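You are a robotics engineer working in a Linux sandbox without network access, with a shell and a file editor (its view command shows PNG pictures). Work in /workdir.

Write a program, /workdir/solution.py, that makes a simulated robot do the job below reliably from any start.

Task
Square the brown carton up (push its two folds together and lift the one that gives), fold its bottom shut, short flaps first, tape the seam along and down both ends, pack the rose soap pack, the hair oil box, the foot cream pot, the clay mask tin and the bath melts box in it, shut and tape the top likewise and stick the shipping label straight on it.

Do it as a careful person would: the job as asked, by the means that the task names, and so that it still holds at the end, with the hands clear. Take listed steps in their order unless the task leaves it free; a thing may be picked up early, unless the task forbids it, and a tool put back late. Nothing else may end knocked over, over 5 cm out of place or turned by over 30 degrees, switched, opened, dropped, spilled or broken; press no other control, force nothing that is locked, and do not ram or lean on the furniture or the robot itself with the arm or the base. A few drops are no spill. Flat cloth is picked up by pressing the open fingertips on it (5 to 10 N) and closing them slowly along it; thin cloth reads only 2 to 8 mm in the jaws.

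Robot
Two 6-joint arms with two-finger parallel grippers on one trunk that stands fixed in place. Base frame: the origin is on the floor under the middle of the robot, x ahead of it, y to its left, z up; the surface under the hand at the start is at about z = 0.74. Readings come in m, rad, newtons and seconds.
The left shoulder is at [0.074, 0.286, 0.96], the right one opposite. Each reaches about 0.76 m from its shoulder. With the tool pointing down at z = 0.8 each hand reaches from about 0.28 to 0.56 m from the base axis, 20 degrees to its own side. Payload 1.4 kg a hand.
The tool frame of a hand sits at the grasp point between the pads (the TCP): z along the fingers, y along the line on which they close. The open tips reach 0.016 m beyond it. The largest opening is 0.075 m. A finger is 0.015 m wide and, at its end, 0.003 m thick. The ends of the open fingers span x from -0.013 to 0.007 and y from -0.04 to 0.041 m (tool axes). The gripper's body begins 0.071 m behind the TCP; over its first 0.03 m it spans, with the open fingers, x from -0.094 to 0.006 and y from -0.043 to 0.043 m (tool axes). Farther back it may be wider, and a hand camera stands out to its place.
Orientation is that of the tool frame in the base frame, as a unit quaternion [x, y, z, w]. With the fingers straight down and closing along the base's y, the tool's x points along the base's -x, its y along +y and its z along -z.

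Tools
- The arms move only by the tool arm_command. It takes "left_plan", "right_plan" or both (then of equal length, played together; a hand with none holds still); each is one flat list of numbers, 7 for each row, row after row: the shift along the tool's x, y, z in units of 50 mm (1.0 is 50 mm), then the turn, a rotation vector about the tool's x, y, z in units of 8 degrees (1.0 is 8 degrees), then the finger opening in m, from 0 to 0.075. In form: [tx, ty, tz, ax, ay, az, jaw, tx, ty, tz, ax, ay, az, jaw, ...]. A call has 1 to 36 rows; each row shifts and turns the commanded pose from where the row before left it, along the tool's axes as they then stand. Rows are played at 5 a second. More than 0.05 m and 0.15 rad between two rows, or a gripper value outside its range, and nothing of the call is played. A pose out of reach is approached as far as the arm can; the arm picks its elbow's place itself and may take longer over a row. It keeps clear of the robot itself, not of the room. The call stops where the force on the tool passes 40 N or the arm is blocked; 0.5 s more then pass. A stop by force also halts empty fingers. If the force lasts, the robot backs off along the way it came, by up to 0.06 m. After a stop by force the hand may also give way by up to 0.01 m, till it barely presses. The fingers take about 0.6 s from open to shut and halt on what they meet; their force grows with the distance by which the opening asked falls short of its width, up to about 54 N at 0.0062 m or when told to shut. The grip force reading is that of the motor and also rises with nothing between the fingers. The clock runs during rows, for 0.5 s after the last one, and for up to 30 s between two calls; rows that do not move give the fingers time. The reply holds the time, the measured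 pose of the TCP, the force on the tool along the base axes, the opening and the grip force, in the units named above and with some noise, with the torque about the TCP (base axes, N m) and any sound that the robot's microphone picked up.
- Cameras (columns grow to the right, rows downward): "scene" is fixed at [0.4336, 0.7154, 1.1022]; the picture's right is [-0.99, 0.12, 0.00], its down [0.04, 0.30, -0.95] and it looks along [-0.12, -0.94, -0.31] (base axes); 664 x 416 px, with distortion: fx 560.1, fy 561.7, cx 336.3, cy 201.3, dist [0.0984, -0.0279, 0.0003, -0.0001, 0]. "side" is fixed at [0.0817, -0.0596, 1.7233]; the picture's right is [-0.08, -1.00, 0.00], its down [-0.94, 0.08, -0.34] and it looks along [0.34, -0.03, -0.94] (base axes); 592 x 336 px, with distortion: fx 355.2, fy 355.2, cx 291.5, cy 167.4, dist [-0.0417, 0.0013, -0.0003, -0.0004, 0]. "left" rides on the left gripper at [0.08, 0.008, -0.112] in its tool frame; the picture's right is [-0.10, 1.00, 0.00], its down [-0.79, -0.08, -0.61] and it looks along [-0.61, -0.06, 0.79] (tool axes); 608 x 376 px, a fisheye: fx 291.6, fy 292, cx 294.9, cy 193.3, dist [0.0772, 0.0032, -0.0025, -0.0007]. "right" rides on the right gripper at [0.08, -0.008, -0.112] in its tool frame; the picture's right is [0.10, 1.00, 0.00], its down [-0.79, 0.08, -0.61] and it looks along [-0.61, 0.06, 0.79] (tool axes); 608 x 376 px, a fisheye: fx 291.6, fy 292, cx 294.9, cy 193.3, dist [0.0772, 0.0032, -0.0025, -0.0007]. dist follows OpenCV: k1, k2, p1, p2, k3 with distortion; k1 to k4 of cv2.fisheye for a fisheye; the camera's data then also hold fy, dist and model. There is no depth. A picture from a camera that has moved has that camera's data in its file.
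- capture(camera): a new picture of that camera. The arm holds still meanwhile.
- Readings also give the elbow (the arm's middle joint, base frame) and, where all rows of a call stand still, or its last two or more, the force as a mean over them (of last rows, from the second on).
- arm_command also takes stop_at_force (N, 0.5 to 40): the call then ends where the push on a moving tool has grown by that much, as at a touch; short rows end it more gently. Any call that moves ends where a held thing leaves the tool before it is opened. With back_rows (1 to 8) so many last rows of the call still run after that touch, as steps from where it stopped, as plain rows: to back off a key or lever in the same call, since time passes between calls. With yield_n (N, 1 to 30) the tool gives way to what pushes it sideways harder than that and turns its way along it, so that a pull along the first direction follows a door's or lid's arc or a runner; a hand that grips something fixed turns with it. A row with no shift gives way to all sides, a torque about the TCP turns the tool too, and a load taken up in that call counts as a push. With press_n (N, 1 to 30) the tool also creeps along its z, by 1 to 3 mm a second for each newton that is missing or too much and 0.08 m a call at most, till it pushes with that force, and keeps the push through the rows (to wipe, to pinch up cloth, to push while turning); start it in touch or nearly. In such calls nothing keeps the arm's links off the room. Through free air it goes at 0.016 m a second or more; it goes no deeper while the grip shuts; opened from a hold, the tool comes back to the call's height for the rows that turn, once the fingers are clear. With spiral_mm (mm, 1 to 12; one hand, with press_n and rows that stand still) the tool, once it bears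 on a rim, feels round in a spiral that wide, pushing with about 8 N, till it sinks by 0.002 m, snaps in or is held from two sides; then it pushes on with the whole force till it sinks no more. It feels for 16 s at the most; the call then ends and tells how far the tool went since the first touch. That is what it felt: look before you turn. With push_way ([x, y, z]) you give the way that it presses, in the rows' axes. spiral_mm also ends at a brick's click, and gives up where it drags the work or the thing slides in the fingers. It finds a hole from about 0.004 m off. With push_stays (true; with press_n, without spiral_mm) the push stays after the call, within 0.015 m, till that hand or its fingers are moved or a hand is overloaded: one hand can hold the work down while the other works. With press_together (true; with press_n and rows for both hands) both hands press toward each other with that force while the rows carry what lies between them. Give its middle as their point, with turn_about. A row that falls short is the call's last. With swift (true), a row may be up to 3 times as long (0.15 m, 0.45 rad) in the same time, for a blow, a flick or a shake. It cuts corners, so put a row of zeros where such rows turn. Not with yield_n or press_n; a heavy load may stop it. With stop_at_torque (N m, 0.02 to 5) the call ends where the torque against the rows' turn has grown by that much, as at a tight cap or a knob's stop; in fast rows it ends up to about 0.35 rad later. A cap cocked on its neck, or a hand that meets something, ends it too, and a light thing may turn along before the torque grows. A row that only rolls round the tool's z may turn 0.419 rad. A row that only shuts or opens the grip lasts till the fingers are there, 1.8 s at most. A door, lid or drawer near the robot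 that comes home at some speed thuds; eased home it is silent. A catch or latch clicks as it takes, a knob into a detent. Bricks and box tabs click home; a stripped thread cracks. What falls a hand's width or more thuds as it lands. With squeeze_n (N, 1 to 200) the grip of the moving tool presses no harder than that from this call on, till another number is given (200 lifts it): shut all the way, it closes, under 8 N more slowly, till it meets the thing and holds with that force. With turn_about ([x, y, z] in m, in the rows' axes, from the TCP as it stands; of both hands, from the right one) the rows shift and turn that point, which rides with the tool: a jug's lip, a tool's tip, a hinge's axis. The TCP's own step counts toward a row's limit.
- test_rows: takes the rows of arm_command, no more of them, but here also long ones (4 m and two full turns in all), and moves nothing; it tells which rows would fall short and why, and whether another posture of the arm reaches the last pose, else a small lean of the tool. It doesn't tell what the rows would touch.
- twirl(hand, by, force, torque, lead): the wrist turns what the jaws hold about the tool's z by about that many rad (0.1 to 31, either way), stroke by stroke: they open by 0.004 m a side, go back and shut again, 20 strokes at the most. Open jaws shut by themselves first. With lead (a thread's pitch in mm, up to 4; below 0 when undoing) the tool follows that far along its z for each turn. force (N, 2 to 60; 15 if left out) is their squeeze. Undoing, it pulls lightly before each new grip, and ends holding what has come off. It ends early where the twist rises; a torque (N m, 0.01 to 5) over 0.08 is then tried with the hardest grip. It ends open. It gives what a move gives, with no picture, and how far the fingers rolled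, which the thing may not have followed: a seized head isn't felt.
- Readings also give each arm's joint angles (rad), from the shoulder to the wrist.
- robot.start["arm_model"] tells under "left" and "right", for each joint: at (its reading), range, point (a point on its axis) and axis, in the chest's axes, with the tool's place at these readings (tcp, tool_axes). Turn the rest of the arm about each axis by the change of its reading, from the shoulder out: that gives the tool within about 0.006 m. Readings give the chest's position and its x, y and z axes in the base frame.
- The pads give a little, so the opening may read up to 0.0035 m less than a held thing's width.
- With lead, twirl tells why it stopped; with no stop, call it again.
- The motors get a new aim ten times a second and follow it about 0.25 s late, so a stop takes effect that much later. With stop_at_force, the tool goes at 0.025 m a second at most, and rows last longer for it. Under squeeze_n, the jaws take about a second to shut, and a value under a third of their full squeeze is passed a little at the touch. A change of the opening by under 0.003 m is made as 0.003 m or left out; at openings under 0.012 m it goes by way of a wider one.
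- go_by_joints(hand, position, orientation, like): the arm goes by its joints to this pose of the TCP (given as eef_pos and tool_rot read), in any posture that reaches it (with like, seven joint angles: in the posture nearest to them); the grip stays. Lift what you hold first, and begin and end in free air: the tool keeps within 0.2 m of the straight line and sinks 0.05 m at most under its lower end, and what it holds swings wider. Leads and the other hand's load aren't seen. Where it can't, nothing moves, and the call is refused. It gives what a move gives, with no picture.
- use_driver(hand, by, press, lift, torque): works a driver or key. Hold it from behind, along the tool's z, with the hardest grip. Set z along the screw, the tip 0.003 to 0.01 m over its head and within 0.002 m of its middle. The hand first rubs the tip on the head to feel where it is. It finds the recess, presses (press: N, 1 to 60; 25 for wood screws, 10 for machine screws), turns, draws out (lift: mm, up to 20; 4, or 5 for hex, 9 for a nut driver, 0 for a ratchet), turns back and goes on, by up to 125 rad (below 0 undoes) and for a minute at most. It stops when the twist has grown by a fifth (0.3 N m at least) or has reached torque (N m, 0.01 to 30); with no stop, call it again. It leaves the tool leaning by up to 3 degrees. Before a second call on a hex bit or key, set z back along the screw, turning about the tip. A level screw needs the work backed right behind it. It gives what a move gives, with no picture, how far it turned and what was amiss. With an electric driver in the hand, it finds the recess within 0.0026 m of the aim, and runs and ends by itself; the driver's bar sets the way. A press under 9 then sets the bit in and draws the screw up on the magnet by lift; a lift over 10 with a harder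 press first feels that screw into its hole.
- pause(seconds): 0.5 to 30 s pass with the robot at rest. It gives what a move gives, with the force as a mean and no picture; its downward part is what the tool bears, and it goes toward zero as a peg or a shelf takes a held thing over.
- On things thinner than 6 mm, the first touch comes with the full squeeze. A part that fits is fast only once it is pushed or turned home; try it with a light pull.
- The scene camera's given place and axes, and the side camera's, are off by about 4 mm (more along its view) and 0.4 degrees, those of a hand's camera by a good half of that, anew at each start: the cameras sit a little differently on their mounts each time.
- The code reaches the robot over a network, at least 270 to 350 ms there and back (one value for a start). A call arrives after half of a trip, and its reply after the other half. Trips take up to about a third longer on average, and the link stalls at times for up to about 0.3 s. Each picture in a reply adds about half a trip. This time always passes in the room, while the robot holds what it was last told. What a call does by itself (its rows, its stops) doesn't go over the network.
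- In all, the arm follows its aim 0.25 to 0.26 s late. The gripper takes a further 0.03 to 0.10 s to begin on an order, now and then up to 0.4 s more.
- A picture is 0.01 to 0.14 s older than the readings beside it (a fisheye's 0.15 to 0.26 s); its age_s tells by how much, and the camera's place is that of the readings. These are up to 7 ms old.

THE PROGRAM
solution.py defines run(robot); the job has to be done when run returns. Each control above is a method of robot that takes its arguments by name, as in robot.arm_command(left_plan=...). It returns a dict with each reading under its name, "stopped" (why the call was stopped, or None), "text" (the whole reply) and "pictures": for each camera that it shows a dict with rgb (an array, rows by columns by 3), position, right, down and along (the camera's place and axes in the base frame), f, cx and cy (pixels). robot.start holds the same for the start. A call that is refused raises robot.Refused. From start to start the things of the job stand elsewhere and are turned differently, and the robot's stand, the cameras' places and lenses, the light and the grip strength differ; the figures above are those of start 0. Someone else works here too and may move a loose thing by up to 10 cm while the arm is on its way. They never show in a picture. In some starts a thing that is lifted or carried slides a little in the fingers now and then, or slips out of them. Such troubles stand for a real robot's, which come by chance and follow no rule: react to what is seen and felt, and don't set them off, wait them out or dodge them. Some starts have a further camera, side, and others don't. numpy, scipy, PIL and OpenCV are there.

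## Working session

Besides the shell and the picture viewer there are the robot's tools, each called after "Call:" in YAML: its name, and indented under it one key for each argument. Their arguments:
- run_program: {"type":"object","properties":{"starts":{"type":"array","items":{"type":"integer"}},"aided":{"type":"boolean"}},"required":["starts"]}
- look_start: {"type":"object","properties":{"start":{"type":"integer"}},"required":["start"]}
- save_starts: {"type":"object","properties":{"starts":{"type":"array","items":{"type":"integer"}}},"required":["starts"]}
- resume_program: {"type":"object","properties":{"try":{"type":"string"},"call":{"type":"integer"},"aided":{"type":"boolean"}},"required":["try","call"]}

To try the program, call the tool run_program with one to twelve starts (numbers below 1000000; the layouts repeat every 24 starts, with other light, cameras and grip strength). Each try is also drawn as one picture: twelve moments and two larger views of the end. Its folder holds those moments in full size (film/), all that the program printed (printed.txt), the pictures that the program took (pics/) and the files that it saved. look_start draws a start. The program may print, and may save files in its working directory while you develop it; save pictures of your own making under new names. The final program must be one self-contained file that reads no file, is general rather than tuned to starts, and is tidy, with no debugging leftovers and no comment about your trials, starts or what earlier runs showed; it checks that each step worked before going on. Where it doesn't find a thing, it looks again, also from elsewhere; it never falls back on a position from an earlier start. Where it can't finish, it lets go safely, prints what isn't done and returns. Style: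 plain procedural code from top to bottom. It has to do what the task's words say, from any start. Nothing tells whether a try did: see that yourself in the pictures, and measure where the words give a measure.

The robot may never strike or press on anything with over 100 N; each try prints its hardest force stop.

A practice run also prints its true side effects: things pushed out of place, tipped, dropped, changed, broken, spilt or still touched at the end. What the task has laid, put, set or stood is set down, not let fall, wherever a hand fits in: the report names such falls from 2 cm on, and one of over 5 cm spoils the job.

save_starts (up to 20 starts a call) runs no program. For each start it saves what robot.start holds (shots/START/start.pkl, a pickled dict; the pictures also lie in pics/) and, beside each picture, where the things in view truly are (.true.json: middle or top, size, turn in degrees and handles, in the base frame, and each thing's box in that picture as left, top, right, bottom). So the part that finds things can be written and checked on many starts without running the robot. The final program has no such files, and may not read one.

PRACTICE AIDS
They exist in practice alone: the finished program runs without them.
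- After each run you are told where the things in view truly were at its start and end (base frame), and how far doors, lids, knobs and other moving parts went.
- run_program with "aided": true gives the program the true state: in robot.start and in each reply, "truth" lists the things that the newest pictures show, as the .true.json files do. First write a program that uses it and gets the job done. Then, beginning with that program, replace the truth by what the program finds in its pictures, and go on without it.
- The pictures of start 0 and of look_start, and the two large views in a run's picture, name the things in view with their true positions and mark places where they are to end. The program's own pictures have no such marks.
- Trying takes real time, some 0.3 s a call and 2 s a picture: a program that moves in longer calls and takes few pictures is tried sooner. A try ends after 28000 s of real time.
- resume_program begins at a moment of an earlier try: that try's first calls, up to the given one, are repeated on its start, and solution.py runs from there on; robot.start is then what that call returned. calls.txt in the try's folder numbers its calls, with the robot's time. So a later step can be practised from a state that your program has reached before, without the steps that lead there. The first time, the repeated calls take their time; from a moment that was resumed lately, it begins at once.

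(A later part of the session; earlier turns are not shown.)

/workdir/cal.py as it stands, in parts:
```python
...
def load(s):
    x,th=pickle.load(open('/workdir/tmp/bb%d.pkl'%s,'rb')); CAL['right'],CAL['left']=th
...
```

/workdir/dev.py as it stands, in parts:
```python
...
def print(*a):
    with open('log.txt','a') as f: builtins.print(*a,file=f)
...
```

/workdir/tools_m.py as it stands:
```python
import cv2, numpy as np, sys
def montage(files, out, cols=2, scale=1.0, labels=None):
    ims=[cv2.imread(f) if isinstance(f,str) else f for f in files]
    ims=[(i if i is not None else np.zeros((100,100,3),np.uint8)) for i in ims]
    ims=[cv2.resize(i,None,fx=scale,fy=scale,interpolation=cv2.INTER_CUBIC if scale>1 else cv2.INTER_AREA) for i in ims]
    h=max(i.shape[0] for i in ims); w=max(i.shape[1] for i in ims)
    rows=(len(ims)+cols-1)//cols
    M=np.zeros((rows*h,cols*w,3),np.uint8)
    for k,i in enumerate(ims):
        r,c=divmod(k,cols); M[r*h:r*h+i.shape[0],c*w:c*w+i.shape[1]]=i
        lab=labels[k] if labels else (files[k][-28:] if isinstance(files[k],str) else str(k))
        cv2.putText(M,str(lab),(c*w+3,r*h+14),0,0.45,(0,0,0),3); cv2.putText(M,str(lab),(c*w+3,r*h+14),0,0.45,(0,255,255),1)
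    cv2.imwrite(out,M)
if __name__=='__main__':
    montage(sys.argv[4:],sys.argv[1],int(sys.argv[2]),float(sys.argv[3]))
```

View /workdir/tmp/a.png

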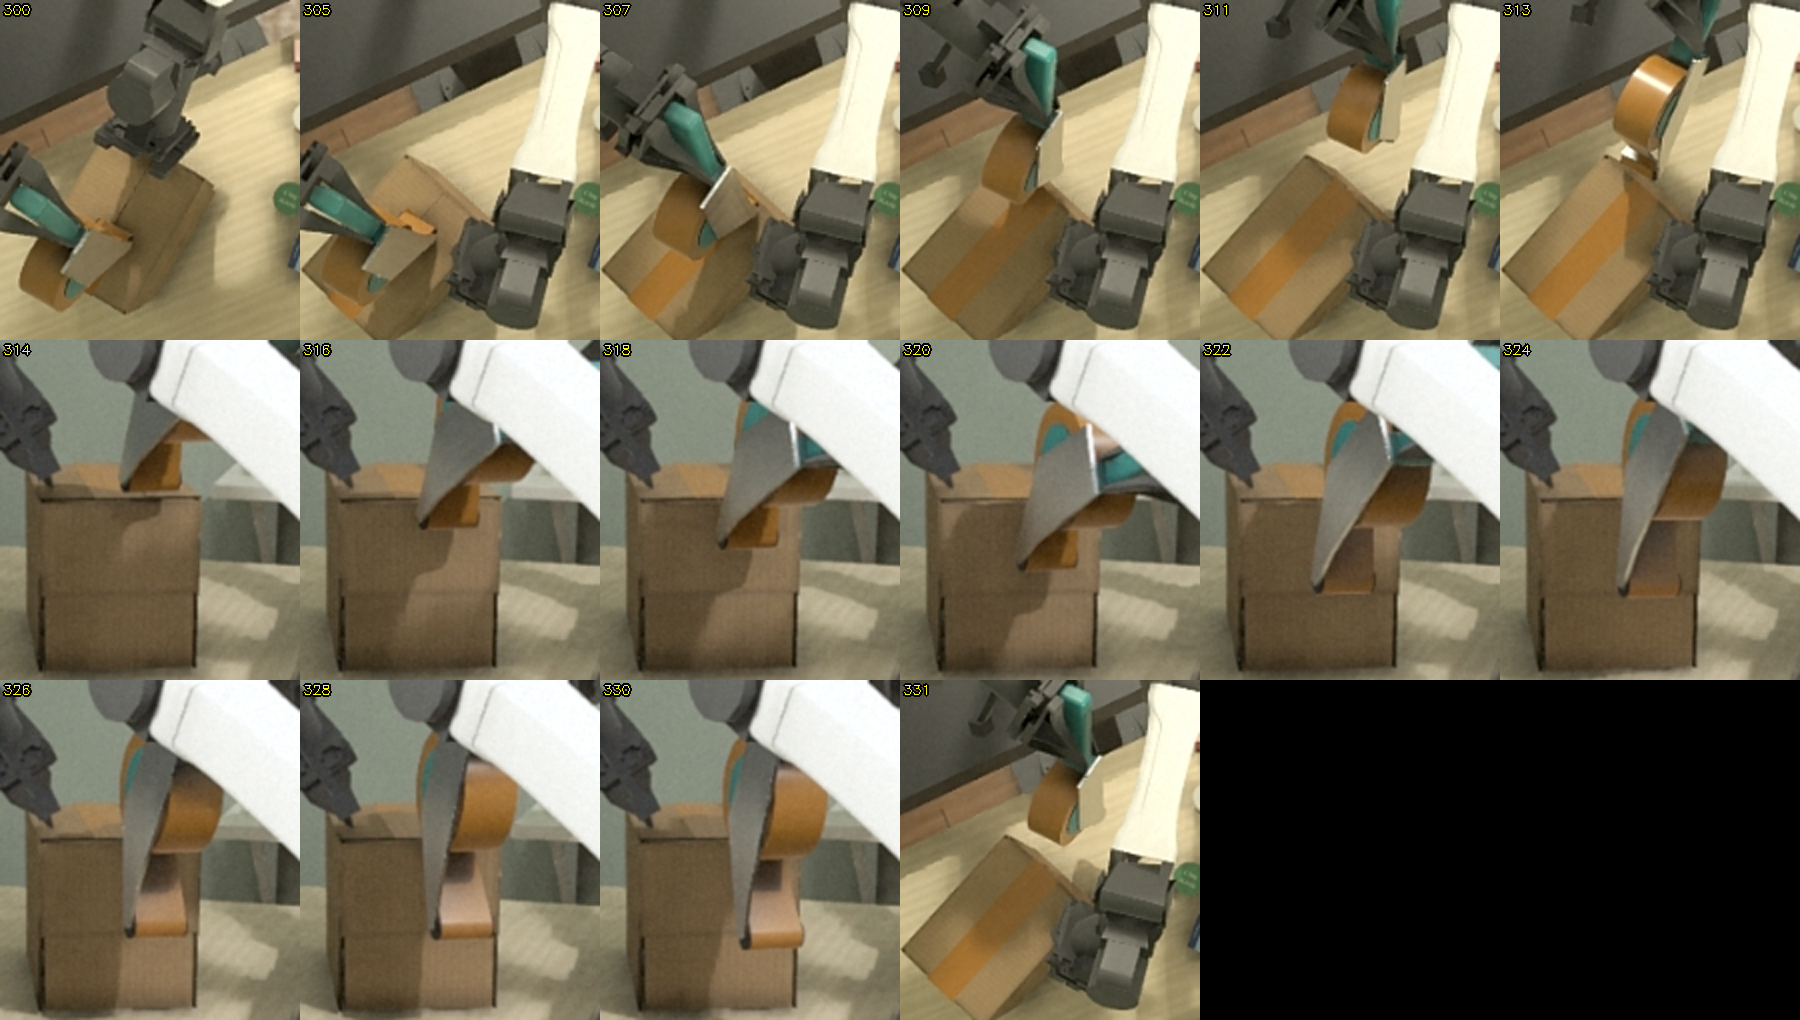

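```bash
cd /workdir; cat tmp/lay.py; cat ba2.py; python3 - <<'E'
import json,glob
d=json.load(open(glob.glob('shots/3/pics/*side.true.json')[0]))
for t in (d if isinstance(d,list) else d['things']): print(t)
E
```

```text
import sys; sys.path.insert(0,'/workdir')
from model import *
from tools_m import montage
ims=[]
for s in range(24):
    T=truth(s); im=np.full((300,400,3),255,np.uint8)
    px=lambda p:(int((0.45-p[1])*340),int((0.85-p[0])*340))
    def dr(E,c):
        for a,b in E: cv2.line(im,px(a),px(b),c,1,cv2.LINE_AA)
    c=T['brown carton']; dr(flat_edges(c['centre'],c['yaw']),(0,80,160))
    for n,col in zip(['rose soap pack','hair oil box','foot cream pot','clay mask tin','bath melts box','shipping label'],[(200,0,255),(0,190,220),(120,120,120),(0,160,0),(255,0,0),(0,0,0)]):
        if n in T: dr(box_edges(T[n]['centre'],T[n]['size'],T[n]['yaw'],n[:4] in('foot','clay')),col)
    for n,t in T.items():
        if 'gun' in n: dr(box_edges(t['centre'],t['size'],t['yaw']),(160,160,0))
        if 'cloth' in n or 'towel' in n:
            if 'corners' in t: dr(list(zip(t['corners'],t['corners'][1:]+t['corners'][:1])),(200,200,200))
    for y in(0.3,-0.3): cv2.circle(im,px((0.06,y)),4,(0,0,0),-1); cv2.circle(im,px((0.06,y)),int(0.56*340),(220,220,220),1)
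    cv2.line(im,px((0.15,0.4)),px((0.15,-0.4)),(0,0,0),1)
    ims.append(im)
montage(ims,'tmp/a.png',5,1,[str(s) for s in range(24)])
import re
src=open('/workdir/ba.py').read().split('def res(v,K)')[0].replace("K.append((i,*r,*(pts[q]-[0,0,0 if far[q] else 0.004]),*tan[q]))","K.append((i,*r,*(pts[q]-[0,0,0 if far[q] else 0.004]),*tan[q],q//12,far[q],*out[q]))")
exec(src)
sys.path.insert(0,'/workdir/tmp'); from fit import feats, joints
np.set_printoptions(precision=1,suppress=True,linewidth=220)
names=['off','base','baser','camt','camr','sag','lash']; SD=np.r_[[3]*6,[15]*3,[1]*2,[2]*3,[0.3]*3,0.1,0.2,0.5,1,1,[0.3]*5]
FF=np.array([np.hstack([feats(h,joints(r,h),c['position'])[0][n] for n in names]) for h,r,c in D]); nt=FF.shape[2]
H=np.array([h=='left' for h,r,c in D]).astype(int)
x,_=pickle.load(open('tmp/ba%d.pkl'%s,'rb'))
def res(v,K):
    x=v[:6*N].reshape(N,6); th=v[6*N:6*N+2*nt].reshape(2,nt); eo=v[6*N+2*nt:].reshape(2,6)
    Q=Rot.from_rotvec(x[:,3:]).as_matrix(); P=P0+x[:,:3]
    a=np.einsum('nij,nj->ni',Q[I],A); b=np.einsum('nij,nj->ni',Q[J],B); t=P[J]-P[I]; t/=np.linalg.norm(t,axis=1,keepdims=True)
    na,nb=np.cross(t,a),np.cross(t,b); e=(np.cross(a,b)*t).sum(1)/np.sqrt((na**2).sum(1)+(nb**2).sum(1)+1e-4)*290
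    k=K[:,0].astype(int); r=np.einsum('nij,nj->ni',Q[k],K[:,1:4]); X=K[:,4:7]+K[:,12:15]*eo[K[:,11].astype(int),K[:,10].astype(int)][:,None]*0.001
    n=np.cross(X-P[k],K[:,7:10]); n/=np.linalg.norm(n,axis=1,keepdims=True)
    d=x-np.einsum('nij,nj->ni',FF,th[H])
    return np.r_[e,(r*n).sum(1)*290*0.7,(d/[.001,.001,.001,.003,.003,.003]).ravel()*0.5,(th/SD).ravel()*0.5,eo.ravel()/5*0.5]
v=np.r_[x.ravel(),np.zeros(2*nt+12)]; K=measure(x,3)
sub=np.random.default_rng(0).random(len(I))<0.4; I,J,A,B=I[sub],J[sub],A[sub],B[sub]
for it in range(6):
    r=res(v,K); Jm=np.array([(res(v+1e-6*e,K)-r)/1e-6 for e in np.eye(len(v))]).T; w=1/(1+(r/0.5)**2)
    if it==0: w[len(I)+len(K):]=1
    w[-2*nt-12:]=1
    v=v-np.linalg.solve(Jm.T@(Jm*w[:,None]),Jm.T@(r*w))
x=v[:6*N].reshape(N,6); th=v[6*N:6*N+2*nt].reshape(2,nt); d=(x-np.einsum('nij,nj->ni',FF,th[H]))*([1000]*3+[57.3]*3)
print(np.median(np.abs(r[:len(I)])),np.median(np.abs(r[len(I):len(I)+len(K)]))); print(th); print('edge near/far',v[-12:].reshape(2,6)); print(np.linalg.norm(d[:,:3],axis=1)); print(np.linalg.norm(d[:,3:],axis=1))
pickle.dump((x,th),open('tmp/bb%d.pkl'%s,'wb'))
{'name': 'brown carton', 'centre': [0.375, -0.105, 0.742], 'size': [0.21, 0.096, 0.004], 'yaw': -90.0, 'tilt': 0, 'foot_top_z': [0.74, 0.743]}
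{'name': 'rose soap pack', 'centre': [0.257, 0.204, 0.754], 'size': [0.078, 0.05, 0.028], 'yaw': 66.0, 'tilt': 0, 'foot_top_z': [0.74, 0.768], 'box': [299, 110, 323, 127]}
{'name': 'brown carton inside', 'top': [0.333, -0.105, 0.818], 'size': [0.198, 0.138], 'yaw': -90.0}
{'name': 'hair oil box', 'centre': [0.394, 0.24, 0.757], 'size': [0.092, 0.034, 0.034], 'yaw': -119.0, 'tilt': 0, 'foot_top_z': [0.74, 0.774], 'box': [324, 143, 354, 156]}
{'name': 'foot cream pot', 'centre': [0.347, 0.14, 0.759], 'size': [0.05, 0.05, 0.038], 'yaw': 87.0, 'tilt': 0, 'foot_top_z': [0.74, 0.778], 'box': [298, 141, 314, 158]}
{'name': 'clay mask tin', 'centre': [0.451, 0.057, 0.754], 'size': [0.054, 0.054, 0.028], 'yaw': 37.0, 'tilt': 0, 'foot_top_z': [0.74, 0.768], 'box': [288, 181, 305, 198]}
{'name': 'bath melts box', 'centre': [0.544, 0.042, 0.758], 'size': [0.056, 0.046, 0.036], 'yaw': -46.0, 'tilt': 0, 'foot_top_z': [0.74, 0.776], 'box': [296, 207, 315, 229]}
{'name': 'shipping label', 'centre': [0.522, 0.182, 0.815], 'size': [0.076, 0.114, 0.0], 'yaw': -78.0, 'tilt': 0, 'foot_top_z': [0.814, 0.816], 'box': [323, 169, 365, 214]}
{'name': 'purple face cloth', 'centre': [0.302, 0.435, 0.768], 'corners': [[0.26, 0.496, 0.762], [0.268, 0.32, 0.743], [0.325, 0.349, 0.765], [0.325, 0.547, 0.743]], 'top_z': 0.818, 'own_corners': [[0.325, 0.547, 0.743], [0.36, 0.43, 0.745], [0.268, 0.32, 0.743], [0.366, 0.452, 0.786]], 'lies_open': 0.21, 'box': [342, 81, 409, 118]}
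{'name': 'brown carton left bottom flap', 'centre': [0.293, -0.075, 0.748], 'handles': [[0.263, -0.099, 0.749]], 'moves': 'turns', 'axis': [0.0, -1.0, 0.03], 'pivot': [0.331, -0.075, 0.748], 'now': 0.0, 'shut_open': [90.0, 0.0], 'box': [217, 144, 265, 183]}
{'name': 'brown carton front bottom flap', 'centre': [0.289, -0.105, 0.742], 'handles': [[0.259, -0.071, 0.742]], 'moves': 'turns', 'axis': [0.0, 1.0, 0.0], 'pivot': [0.327, -0.105, 0.742], 'now': 0.0, 'shut_open': [90.0, 0.0], 'box': [216, 143, 254, 183]}
{'name': 'brown carton left wall', 'centre': [0.375, -0.075, 0.748], 'moves': 'turns', 'axis': [-1.0, 0.0, 0.0], 'pivot': [0.375, -0.15, 0.749], 'now': 2.0, 'shut_open': [90.0, 0.0], 'box': [224, 164, 277, 208]}
{'name': 'brown carton back bottom flap', 'centre': [0.289, -0.255, 0.751], 'handles': [[0.259, -0.289, 0.751]], 'moves': 'turns', 'axis': [0.0, -1.0, 0.0], 'pivot': [0.327, -0.255, 0.751], 'now': 0.0, 'shut_open': [90.0, 0.0], 'box': [156, 167, 223, 210]}
{'name': 'brown carton left top flap', 'centre': [0.457, -0.075, 0.748], 'handles': [[0.487, -0.075, 0.748]], 'moves': 'turns', 'axis': [0.0, 1.0, -0.03], 'pivot': [0.419, -0.075, 0.748], 'now': 0.0, 'shut_open': [90.0, 0.0], 'box': [236, 189, 285, 229]}
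{'name': 'brown carton back wall', 'centre': [0.375, -0.255, 0.751], 'moves': 'turns', 'axis': [-1.0, 0.0, 0.0], 'pivot': [0.375, -0.36, 0.749], 'now': 178.0, 'shut_open': [90.0, 0.0], 'box': [164, 182, 236, 238]}
{'name': 'brown carton front top flap', 'centre': [0.461, -0.105, 0.742], 'handles': [[0.491, -0.105, 0.742]], 'moves': 'turns', 'axis': [0.0, -1.0, 0.0], 'pivot': [0.423, -0.105, 0.742], 'now': 0.0, 'shut_open': [90.0, 0.0], 'box': [235, 210, 286, 235]}
```

```bash
cd /workdir; ls; wc -l *.py; cat kin.py dev.py
```

```text
__pycache__
ba.py
ba2.py
body.py
cal.py
crop.py
dev.py
fitter.py
gen_poses.py
geo.py
gunm.py
kin.py
last.sh
model.py
pics
runs
sheet.py
shots
solution.py
start0
steps.py
tab.py
tmp
tools_m.py
   68 ba.py
   28 ba2.py
   37 body.py
   36 cal.py
   10 crop.py
  103 dev.py
   99 fitter.py
   25 gen_poses.py
   48 geo.py
   29 gunm.py
   45 kin.py
   36 model.py
    7 sheet.py
   15 solution.py
   97 steps.py
   18 tab.py
   15 tools_m.py
  716 total
import numpy as np
from scipy.spatial.transform import Rotation as Rot
LIM=np.array([[-2.583,3.019],[-1.536,2.059],[0.035,3.054],[-1.536,1.536],[0.035,3.107],[-2.059,2.059]])
def tool(z,x):
    z=np.array(z,float); z/=np.linalg.norm(z); x=np.array(x,float); x=x-z*(x@z); x/=np.linalg.norm(x)
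    return np.c_[x,np.cross(z,x),z]
def turn(axis,deg):
    a=np.array(axis,float); return Rot.from_rotvec(a/np.linalg.norm(a)*np.radians(deg)).as_matrix()
def ik(hand,p,R):
    side=1 if hand=='left' else -1
    x,z=R[:,0],R[:,2]
    w=np.asarray(p)-0.1663*z-0.044*x-[0.06,0.3*side,0.96]
    yaw=np.arctan2(w[1],w[0]); er=np.array([np.cos(yaw),np.sin(yaw),0]); n=np.array([-er[1],er[0],0])
    b=np.arcsin(np.clip(z@n,-1,1)); phi=np.arctan2(-z[2],z@er)
    if phi<-2: phi+=2*np.pi
    u=np.sin(phi)*er+np.array([0,0,np.cos(phi)])
    roll=np.arctan2(np.cross(-u,x)@z,-u@x)
    r=w@er-0.02-0.074*np.cos(phi); h=w[2]+0.074*np.sin(phi)
    L1,L2=0.264,np.hypot(0.245,0.06); D=np.hypot(r,h)
    c=(D*D-L1*L1-L2*L2)/(2*L1*L2); over=max(0,D-L1-L2)
    g=np.arccos(np.clip(c,-1,1))
    q2=np.arctan2(r,h)-np.arctan2(L2*np.sin(g),L1+L2*np.cos(g)); q3=g+np.arctan2(0.06,0.245)
    q=np.array([-side*yaw,q2,q3,phi-q2-q3+np.pi/2,np.pi/2+side*b,-side*roll])
    m=min((q-LIM[:,0]).min(),(LIM[:,1]-q).min(),(L1+L2-D)*8)
    return q,m
def fk(hand,q,full=False):
    side=1 if hand=='left' else -1
    p=np.array([0.06,0.3*side,0.96]); R=np.eye(3); P=[];A=[]
    for off,ax,a in (((0,0,0),(0,0,-side),q[0]),((0.02,0,0),(0,1,0),q[1]),((0,0,0.264),(0,1,0),q[2]-np.pi/2),((0.245,0,0.06),(0,1,0),q[3]),((0.074,0,0),(0,0,side),q[4]-np.pi/2),((0,0,0),(-side,0,0),q[5])):
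        p=p+R@off; P.append(p); A.append(R@np.array(ax,float)); R=R@Rot.from_rotvec(np.array(ax,float)*a).as_matrix()
    R=R@np.array([[0,0,1.],[0,1,0],[-1,0,0]]); p=p+R@[0.044,0,0.1663]
    return (p,R,np.array(P),np.array(A)) if full else (p,R)
def joints(r,h): return np.delete(np.array(r[h+'_joint angles']),2)
def boxpts(x,y,z): return np.array([[a,b,c] for a in x for b in y for c in z],float)
SECT=[(0.016,-0.008,0.003),(-0.012,-0.023,0.011),(-0.037,-0.05,0.021),(-0.053,-0.092,0.029),(-0.064,-0.092,0.029)]
def hand_parts(w):
    parts=[]
    for s in(1,-1):
        for a,b in zip(SECT,SECT[1:]):
            parts.append(np.vstack([boxpts((k[1],0.007),(s*w/2,s*(w/2+k[2])),(k[0],)) for k in(a,b)]))
    parts.append(boxpts((-0.094,0.006),(-0.043,0.043),(-0.062,-0.10)))
    parts.append(boxpts((-0.075,-0.013),(-0.03,0.03),(-0.10,-0.2)))
    parts.append(boxpts((0.07,0.10),(-0.02,0.02),(-0.103,-0.134)))
    parts.append(boxpts((-0.02,0.08),(-0.01,0.01),(-0.118,-0.132)))
    return parts
import numpy as np, cv2, time, pickle, builtins
from scipy.spatial.transform import Rotation as Rot
from kin import *
from geo import *
from cal import *
from gunm import *
from fitter import *
from body import *
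from tools_m import montage
np.set_printoptions(precision=3,suppress=True,linewidth=200)
S={'jaw':{},'cmd':{},'held':{}}
A=np.array; Z=A([0,0,1.]); HANDS=('left','right')
def print(*a):
    with open('log.txt','a') as f: builtins.print(*a,file=f)
def init(robot,s=3,n=0):
    S['robot']=robot; S['r']=robot.start; S['n']=n; load(s); S['pics']=[]
    for h in HANDS:
        w=robot.start.get(h+'_width',0.075); S['jaw'][h]=0.0 if robot.start.get(h+'_finger_force',0)>5 or w<0.002 else min(0.075,max(0,w)); S['cmd'][h]=pose(h)
def read(h): r=S['r']; return np.array(r[h+'_eef_pos']),Rot.from_quat(r[h+'_tool_rot']).as_matrix()
def pose(h): return to_true(h,*read(h))
def force(h): return np.array(S['r'][h+'_force'])
def width(h): return S['r'][h+'_width']
def ang(A,B): return np.linalg.norm(Rot.from_matrix(A.T@B).as_rotvec())
def between(a,b,t): return a[0]+(b[0]-a[0])*t,a[1]@Rot.from_rotvec(Rot.from_matrix(a[1].T@b[1]).as_rotvec()*t).as_matrix()
def call(**kw):
    r=S['robot'].arm_command(**kw); S['r']=r; S['n']+=1
    S.setdefault('calls',[]).append((kw,r)); pickle.dump((S['robot'].start,S['calls']),open('calls.pkl','wb'))
    if r['stopped']: print('   STOPPED',r['stopped'][:90])
    extra=[l for l in r['text'].split('\n') if 'sound' in l.lower() or 'microphone' in l.lower() or 'heard' in l.lower()]
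    if extra: print('   SOUND',extra)
    return r
def move(left=None,right=None,step=0.03,turnstep=0.12,hold=0,keep=False,**kw):
    P={h:([w] if isinstance(w,tuple) else w) for h,w in(('left',left),('right',right)) if w is not None}
    cur={h:(S['cmd'][h] if keep is True or keep==h else pose(h)) for h in P}; last={h:to_read(h,*cur[h]) for h in P}; rows={h:[] for h in P}; least=1
    for k in range(len(next(iter(P.values())))):
        tg={h:(np.array(P[h][k][0],float),P[h][k][1]) for h in P}
        n=max(max(1,int(np.ceil(max(np.linalg.norm(tg[h][0]-cur[h][0])/step,ang(cur[h][1],tg[h][1])/turnstep)-1e-6))) for h in P)
        for h in P:
            if len(P[h][k])>2: S['jaw'][h]=P[h][k][2]
            worst=1
            for i in range(n):
                p,R=to_read(h,*between(cur[h],tg[h],(i+1)/n)); p0,R0=last[h]; last[h]=(p,R); q,m=ik(h,p,R)
                if m<worst: worst,qq=m,q
                rows[h].append([*(R0.T@(p-p0)/0.05),*(Rot.from_matrix(R0.T@R).as_rotvec()/np.radians(8)),S['jaw'][h]])
            if worst<0: print('   unreachable',h,tg[h][0],np.round(np.degrees(qq)),round(worst,2))
        for t in np.linspace(0,1,n+1)[1:]:
            B=[whole(h,between(cur[h],tg[h],t) if h in P else pose(h),S['jaw'][h] if S['jaw'][h]>0 else min(width(h),0.03),S['held'].get(h)) for h in HANDS]; least=min(least,gap(*B))
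        cur=tg
    if least<0.01: print('   CLOSE hands %.3f'%least)
    if least<-0.012 and not S.get('dare'): raise RuntimeError('collision')
    for h in P: rows[h]+=[[0]*6+[S['jaw'][h]]]*hold
    for i in range(0,len(rows[h]),36):
        r=call(**{h+'_plan':[float(v) for row in rows[h][i:i+36] for v in row] for h in P},**kw)
        if r['stopped']: break
    for h in P: S['cmd'][h]=pose(h) if r['stopped'] else cur[h]
    return r
def settle(left=None,right=None,tol=0.002,n=2):
    for _ in range(n):
        bad={h:w for h,w in(('left',left),('right',right)) if w is not None and (np.linalg.norm(pose(h)[0]-w[0])>tol or ang(pose(h)[1],w[1])>0.025)}
        if not bad: break
        move(**bad)
def go(left=None,right=None,**kw):
    r=move(left,right,**kw)
    if not r['stopped']: settle(*[(w[-1] if isinstance(w,list) else w) for w in(left,right)])
    return S['r']
def jgo(h,T,floor=0.85,jaw=None):
    q0=ik(h,*pose(h))[0]; q1=ik(h,T[0],T[1])[0]; n=int(np.ceil(np.abs(q1-q0).max()/0.1))
    if jaw is not None: S['jaw'][h]=jaw
    H=np.vstack(hand_parts(0.075)); w=[fk(h,q0+(q1-q0)*t) for t in np.linspace(0,1,n+1)[1:-1]]
    w=[(p+[0,0,max(0,floor-(p+H@R.T)[:,2].min())],R) for p,R in w]+[T]
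    return go(**{h:w},step=0.045,turnstep=0.14)
def rel(h,d,**kw):
    p,R=S['cmd'][h] if kw.get('keep') else pose(h); return move(**{h:(p+d,R)},**kw)
def grip(h,w,**kw):
    S['jaw'][h]=w; return call(**{h+'_plan':[0]*6+[w]},**kw)
def cap(c,tag=None):
    r=S['robot'].capture(camera=c); S['n']+=1
    if 'truth' in r: S['truth']={t['name']:t for t in r['truth']}
    pic=r['pictures'][c]
    if c in HANDS: pic=fixpic(c,pic)
    pic['name']=c; pic['hands']={h:(pose(h),width(h)) for h in HANDS}; pic['tag']='%s %s'%(S['n'],tag or '')
    S['pics'].append(pic); pickle.dump(S['pics'],open('pics.pkl','wb'))
    return pic
def carton():
    T=S.get('truth',{}); c=T.get('brown carton',{})
    nm=lambda k:k[13]+({'w':'W','b':'B','t':'T'}[k[13:].split()[1][0]])
    print('   carton',c.get('centre'),c.get('yaw'),c.get('tilt'),' '.join('%s=%d'%(nm(k),t['now']) for k,t in sorted(T.items(),key=lambda kv:nm(kv[0])[::-1] if 'now' in kv[1] else '') if 'now' in t))
def show(tag=''):
    r=S['r']; print('[%d] %s t=%.0f'%(S['n'],tag,r['t']),*['| %s %d %d %d F %d %d %d w%.1f'%(h[0],*np.round(pose(h)[0]*1000),*np.round(force(h)),width(h)*1000) for h in HANDS])
def tip(t,R,jaw=None): return (np.array(t,float)-0.016*R[:,2],R)+(() if jaw is None else (jaw,))
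def look(c='side',tag=None): cap(c,tag); carton(); return S.get('truth')
def viewpose(h,eye,target,prefer=None):
    t,M=MNT[h]; eye=A(eye,float); d=A(target)-eye; d/=np.linalg.norm(d); best=None
    for a in range(0,360,10):
        F=tool(d,[0.01,0.02,1])@turn([0,0,1],a)@turn([1,0,0],-18); R=F@M; p=eye-R@t; o=HANDS[h=='left']; m=min(ik(h,p,R)[1],0.4)+20*min(0,gap(whole(h,(p,R),0.02),whole(o,pose(o),0.02,S['held'].get(o)))-0.04)+(0.3*F[:,1]@prefer if prefer is not None else 0)
        if best is None or m>best[0]: best=(m,p,R)
    return best[1],best[2]
KP=A([250,280,200,16,14.5,8.])
def loaded(h,T,c,F):
    q=ik(h,T[0],T[1])[0]; _,_,P,Ax=fk(h,q,True); p0,R0=fk(h,q); p,R=fk(h,q+np.cross(Ax,c-P)@F/KP)
    return (T[0]+p-p0,R@R0.T@T[1])+tuple(T[2:])
def touch(h,d,**kw):
    return rel(h,A(d),step=0.005,stop_at_force=9,**kw)
```

```bash
cd /workdir; cat steps.py; cat body.py gunm.py
```

```text
from dev import *
def at(h,c,R,pt,F=None):
    T=(c-R@A(pt),R); return T if F is None else loaded(h,T,c,A(F,float))
def frame(yaw,rho=0):
    R=turn(Z,yaw); return turn(-R[:,0],rho)@R
def lathe(c,yaw,rho,n0,lam,F,gapl=0,gapr=0,rl=(42,25)):
    R=frame(yaw,rho); u,v,w=R.T; n=turn(-u,rho+n0)@Z; l=np.radians(lam)
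    RL=tool(u*np.cos(l)-n*np.sin(l),-n); y=turn(Z,yaw)[:,1]
    RR=turn(y,rl[0])@tool(y*np.tan(np.radians(rl[1]))-Z,-y)
    return at('left',c-(0.1085+gapl)*u,RL,[-0.008 if lam>0 else 0.007,0,0.016],F*u),at('right',c+(0.1085+gapr)*u,RR,[0.007,0.003,0.016],-F*u)
def high(rho): r=np.radians(rho); return 0.74+0.123*abs(np.sin(r))+0.0785*abs(np.cos(r))
def both(seq,**kw): return move(left=[a for a,b in seq],right=[b for a,b in seq],**kw)
def tube():
    T=look(); a,b=[A(T['brown carton %s wall'%k]['centre']) if 'brown carton %s wall'%k in T else None for k in('left','right')]
    if a is None or b is None:
        for c in('scene','left','right'):
            cap(c); T=S['truth']
            a,b=[A(T['brown carton %s wall'%k]['centre']) if 'brown carton %s wall'%k in T else o for k,o in(('left',a),('right',b))]
            if a is not None and b is not None: break
    print('   walls',a,b); return (a+b)/2,np.degrees(np.arctan2(*(b-a)[[1,0]]))
def pins(c,yaw,F,gap=0,rl=(45,20),ll=(45,20)):
    u,y,_=turn(Z,yaw).T
    RR=turn(y,rl[0])@tool(y*np.tan(np.radians(rl[1]))-Z,-y); RL=turn(y,-ll[0])@tool(y*np.tan(np.radians(ll[1]))-Z,-y)
    return at('left',c-(0.105+gap)*u,RL,[0.007,-0.003,0.016],F*u),at('right',c+(0.103+gap)*u,RR,[0.007,0.003,0.016],-F*u)
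def flap_pose(hinge,yaw,phi,lam=35,s=-0.04,r=0.053,back=0):
    u,v,_=turn(Z,yaw).T; p,l=np.radians([phi,lam]); d=-v*np.cos(p)+Z*np.sin(p)
    z=u*np.cos(l)-d*np.sin(l); x=-(u*np.sin(l)+d*np.cos(l))
    return hinge+s*u+r*d-back*z,tool(z,x)
def box():
    P={}
    for c in('side','scene','left','right'):
        cap(c); T=S['truth']
        for k,n in(('l','brown carton left wall'),('r','brown carton right wall'),('f','brown carton'),('b','brown carton back wall'),('i','brown carton inside')):
            if n in T: P[k]=T[n]
        if 'i' in P and ('l' in P or 'r' in P): break
        if 'f' in P and ('l' in P or 'r' in P): break
    carton(); f=P.get('f') or P['i']; yaw=f['yaw']; u=turn(Z,yaw)[:,0]
    c=A(P['l']['centre'])+0.105*u if 'l' in P else A(P['r']['centre'])-0.105*u
    print('   box',c,yaw); c[2]=0; return c,yaw
def pause(t): S['r']=S['robot'].pause(seconds=t); S['n']+=1
def fold(h,hinge,d,R,pt,a,r,F=0,side=0*Z):
    b=np.radians(a); n=d*np.cos(b)-Z*np.sin(b)
    return at(h,hinge+side+r*(d*np.sin(b)+Z*np.cos(b))-0.003*n,R,pt,F*n)
def right_flap(c,yaw,top):
    u,v,_=turn(Z,yaw).T; RL=tool(1.1*u-Z,-u); RR=tool(-Z+0.3*v,-v); hg=c+0.1067*u+top*Z
    stop=lambda g,z=0,F=None:at('left',c-(0.1085+g)*u+(top-0.012+z)*Z,RL,[-0.008,0,0.016],F)
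    go(left=[stop(0.02,0.08)+(0.05,),stop(0.01)]); move(left=stop(0),keep=True); show('stop')
    go(right=[at('right',hg+0.04*u+0.095*Z,RR,[0,0,0.016])+(0,),at('right',hg+0.025*u+0.06*Z,RR,[0,0,0.016])])
    for aa in(((0,1),(15,4)),((30,5),(45,5)),((60,5),(75,5),(90,4))):
        move(right=[fold('right',hg,-u,RR,[0,0,0.016],a,0.06,F) for a,F in aa],left=[stop(0,0,F*np.cos(np.radians(a))*u) for a,F in aa],step=0.015,keep=True); show('arc %d'%aa[-1][0]); look()
    RR=tool(-Z+0.18*v,-v)
    move(right=[fold('right',hg,-u,RR,[0,0,0.016],a,0.042,4,0.01*v) for a in(105,120,135)],step=0.015,keep=True); show('deep'); look('right')
    move(right=[fold('right',hg,-u,RR,[0,0,0.016],90,0.04),at('right',hg-0.04*u+0.1*Z,RR,[0,0,0.016])],left=[stop(0.02),stop(0.03,0.09)],keep=True); look()
def long_flaps(c,yaw,top):
    u,v,_=turn(Z,yaw).T; RL=tool(1.2*u-Z,-u); RR=tool(-Z+0.9*v,-v); hl,hr=c+0.0767*v+top*Z,c-0.0767*v+top*Z
    def two(a,r,F):
        k=np.clip(a/30-1,0,2)/2
        return fold('left',hl,-v,RL,[0.007*k,0,0.016],a,r,F,(0.008-0.05*k)*u),fold('right',hr,v,RR,[0.007*k-0.008*(1-k),0,0.016],a,r,F,0.045*k*u)
    a,b=two(-30,0.07,0)
    jgo('left',(a[0]+0.04*Z,a[1]),floor=top+0.085,jaw=0); jgo('right',(b[0]+0.04*Z,b[1]),floor=top+0.085,jaw=0); go(*two(-25,0.065,0)); show('beside'); look()
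    for aa in(((0,2),(15,5)),((30,6),),((45,6),),((60,6),),((75,7),),((90,8),)):
        both([two(a,0.06,F) for a,F in aa],step=0.015,keep=True); show('arc %d'%aa[-1][0]); look()
    cap('scene'); cap('left')
    return two
def chord(c,yaw,top,dz=0,sv=-0.008,su=0.0,lean=35,out=20):
    u,v,_=turn(Z,yaw).T; l=np.radians(lean); R=turn(u,out)@tool(-u*np.sin(l)-Z*np.cos(l),-u); sv-=dz*np.tan(np.radians(out))*0.5
    return at('right',c+(su-0.055)*u+sv*v+(top+0.002+dz)*Z,R,[-0.008,0,0.016])
def far_pinch(c,yaw,top,a,back=0,lam=15):
    return flap_pose(c+0.0767*turn(Z,yaw)[:,1]+(top+0.004)*Z,yaw,90-a,lam=lam,s=-0.095,r=0.047,back=back)
def straddle(c,yaw,top,dz,s=-0.08,lean=55,F=None):
    u,v,_=turn(Z,yaw).T; R=tool(np.tan(np.radians(lean))*u-Z,-u)
    return at('left',c+s*u+(top+0.006+dz)*Z,R,[0.007,0,0.016],F)
def near_left(c,yaw,top,a,r=0.052,F=0,s=-0.07,lean=55,w=0.05):
    u,v,_=turn(Z,yaw).T; R=tool(np.tan(np.radians(lean))*u-Z,-u)
    return fold('left',c-0.0767*v+(top+0.004)*Z,v,R,[0.007,-w/2,0.016],a,r,F,s*u)+(w,)
def far_right(c,yaw,top,a,r=0.045,F=0,s=0.02,out=12):
    u,v,_=turn(Z,yaw).T; R=tool(np.tan(np.radians(out))*v-Z,-v)
    return fold('right',c+0.0767*v+(top+0.004)*Z,-v,R,[0,0,0.016],a,r,F,s*u)
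def near_pinch(c,yaw,top,a,back=0,lam=15):
    return flap_pose(c-0.0767*turn(Z,yaw)[:,1]+(top+0.004)*Z,yaw,90+a,lam=lam,s=-0.095,r=0.047,back=back)
def press(c,yaw,top,side,a,r=0.05,F=0,s=0.02,out=12):
    u,v,_=turn(Z,yaw).T; R=tool(np.tan(np.radians(out))*v-Z,-v)
    return fold('right',c+side*0.0767*v+(top+0.004)*Z,-side*v,R,[0,0,0.016],a,r,F,s*u)
GG=grip_of(20,True,h=-0.195,u=-0.008)
def take_gun():
    G=(A([0.5615,-0.4472,0.771]),turn(Z,15.7))
    roll=G[0]+G[1]@[-0.105,0.06,0]; Q=turn(Z,9); T=comp((roll+Q@(G[0]-roll),Q@G[1]),GG)
    jgo('right',(T[0]+0.12*Z,T[1]),jaw=0.075,floor=0.93); go(right=T,step=0.015); grip('right',0.0); show('gripped')
    go(right=(T[0]+0.15*Z,T[1])); S['held']['right']=put(GUN_BALLS,inv(GG)); return T
def roller(c,yaw,s,z,al,F=None,sv=0):
    u,v,_=turn(Z,yaw).T; p=c+s*u+sv*v+z*Z; T=comp(gun_at(p,yaw,al),GG)
    return T if F is None else loaded('right',T,p,F[0]*u+F[1]*Z)
def gshow(t,c,yaw):
    show(t); G=comp(pose('right'),inv(GG)); print('     roller suv',(G[0]-c)@turn(Z,yaw),'alpha %.0f'%np.degrees(np.arctan2(-G[1][2,0],G[1][2,1])),'axle z %.3f'%G[1][2,2],S['r']['right_torque'])
def side_hold(c,yaw,top,dz=0,F=0,s=0.0,sv=0.058,a=0.8,b=0.7):
    u,v,_=turn(Z,yaw).T; R=tool(-Z+a*u-b*v,-u)
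    return at('left',c+s*u+sv*v+(top+dz)*Z,R,[0.005,0,0.016],-F*Z)
import numpy as np
from kin import *
from scipy.spatial.distance import cdist
def rod(a,b,r,r2=None):
    a,b=np.array(a,float),np.array(b,float); n=int(np.ceil(np.linalg.norm(b-a)/min(r,r2 or r)))+1
    return np.c_[np.linspace(a,b,n),np.linspace(r,r2 or r,n)]
def hand_balls(w):
    B=[]
    for s in(1,-1):
        y=lambda t:s*(w/2+t)
        B+=[rod((0,y(0),0.011),(0,y(0.012),-0.055),0.007,0.014),rod((-0.002,y(0),0.011),(-0.042,y(0.008),-0.04),0.007,0.014),rod((-0.042,y(0.01),-0.045),(-0.08,y(0.014),-0.06),0.014),rod((-0.02,y(0.012),-0.055),(-0.04,y(0.012),-0.055),0.015)]
    for y in(-0.025,0,0.025): B.append(rod((-0.074,y,-0.083),(-0.014,y,-0.083),0.023))
    B+=[rod((-0.044,0,-0.11),(-0.044,0,-0.18),0.038),rod((0.0,0,-0.125),(0.07,0,-0.122),0.011),[[0.085,0,-0.119,0.022]]]
    return np.vstack(B)
def put(B,T): return np.c_[B[:,:3]@T[1].T+T[0],B[:,3]]
def arm_balls(h,T):
    _,_,P,_=fk(h,ik(h,T[0],T[1])[0],True)
    return np.vstack([rod(P[1],P[2],0.05),rod(P[2],P[3],0.045),rod(P[3],P[4],0.045)])
GUN_BALLS=np.vstack([rod((-0.175,0.033,0),(-0.283,0.033,0),0.018),rod((0,0,-0.02),(0,0,0.015),0.013),rod((-0.02,0.015,-0.01),(-0.06,0.03,-0.01),0.022),rod((-0.02,0.015,0.01),(-0.06,0.03,0.01),0.02)]+[[[-0.105+0.034*np.cos(t),0.06+0.034*np.sin(t),u,0.021] for t in np.arange(10)*0.628 for u in(-0.012,0.008)]])
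def gap(a,b): return (cdist(a[:,:3],b[:,:3])-a[:,3:]-b[:,3]).min()
def whole(h,T,w,held=None):
    B=[put(hand_balls(w),T),arm_balls(h,T)]
    if held is not None: B.append(put(held,T))
    return np.vstack(B)
def plates(c,R,ang={}):
    u,v,w=R.T; out={}
    for n,d,e,off,half,hz in(('l',-u,v,0.1067,0.072,0.044),('r',u,v,0.1067,0.072,0.044),('f',-v,u,0.0767,0.105,0.048),('b',v,u,0.0767,0.105,0.048)):
        out[n+'W']=(c+off*d,np.array([e,w,d]),np.array([half+0.003,hz,0.0018]))
        for k,s in(('B',-1),('T',1)):
            a=np.radians(ang.get(n+k,0)); f=s*w*np.cos(a)-d*np.sin(a)
            out[n+k]=(c+off*d+s*hz*w+0.0375*f,np.array([e,f,np.cross(e,f)]),np.array([half,0.0375,0.0018]))
    return out
def boxgap(B,box):
    q=np.abs((B[:,:3]-box[0])@box[1].T)-box[2]
    return (np.linalg.norm(np.maximum(q,0),axis=1)+np.minimum(q.max(1),0)-B[:,3]).min()
BAR=(np.array([0,0,0.78]),np.eye(3),np.array([0.15,0.45,0.10]))
def hand_only(h,T,w): return np.vstack([put(hand_balls(w),T),arm_balls(h,T)[-6:]])
import numpy as np
def circ(c,r,z,n=24): return [np.array([c[0]+r*np.cos(t),c[1]+r*np.sin(t),z]) for t in np.linspace(0,2*np.pi,n+1)]
def poly(p): return list(zip(p,p[1:]))
def boxe(x,y,z):
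    E=[]
    for a in x:
        for b in y: E.append((np.array([a,b,z[0]]),np.array([a,b,z[1]])))
    for a in x:
        for c in z: E.append((np.array([a,y[0],c]),np.array([a,y[1],c])))
    for b in y:
        for c in z: E.append((np.array([x[0],b,c]),np.array([x[1],b,c])))
    return E
def gun_edges():
    E=[]
    for z in(-0.024,0.024): E+=poly(circ((0,0),0.012,z,12))+poly(circ((-0.108,0.0594),0.054,z))
    E+=poly(circ((-0.108,0.0594),0.038,0.024))
    E+=boxe((-0.292,-0.166),(0.030,0.052),(-0.017,0.017))
    E+=[(np.array([-0.012,0.0245,-0.025]),np.array([-0.012,0.0245,0.025]))]
    return E
def place(E,p,R): return [(p+R@a,p+R@b) for a,b in E]
from kin import *
def gun_at(p,sig,al):
    s,a=np.radians([sig,al]); e=np.array([np.cos(s),np.sin(s),0]); Z=np.array([0,0,1.])
    h=np.cos(a)*e-np.sin(a)*Z; n=np.cos(a)*Z+np.sin(a)*e
    return np.array(p,float),np.c_[h,n,np.cross(h,n)]
def grip_of(lam,flip=False,h=-0.192,u=-0.006):
    l=np.radians(lam); R=tool([np.sin(l),0,-np.cos(l)],[1 if flip else -1,0,0]); return np.array([h,0.0335,u]),R
def comp(a,b): return a[0]+a[1]@b[0],a[1]@b[1]
def inv(a): return -a[1].T@a[0],a[1].T
```

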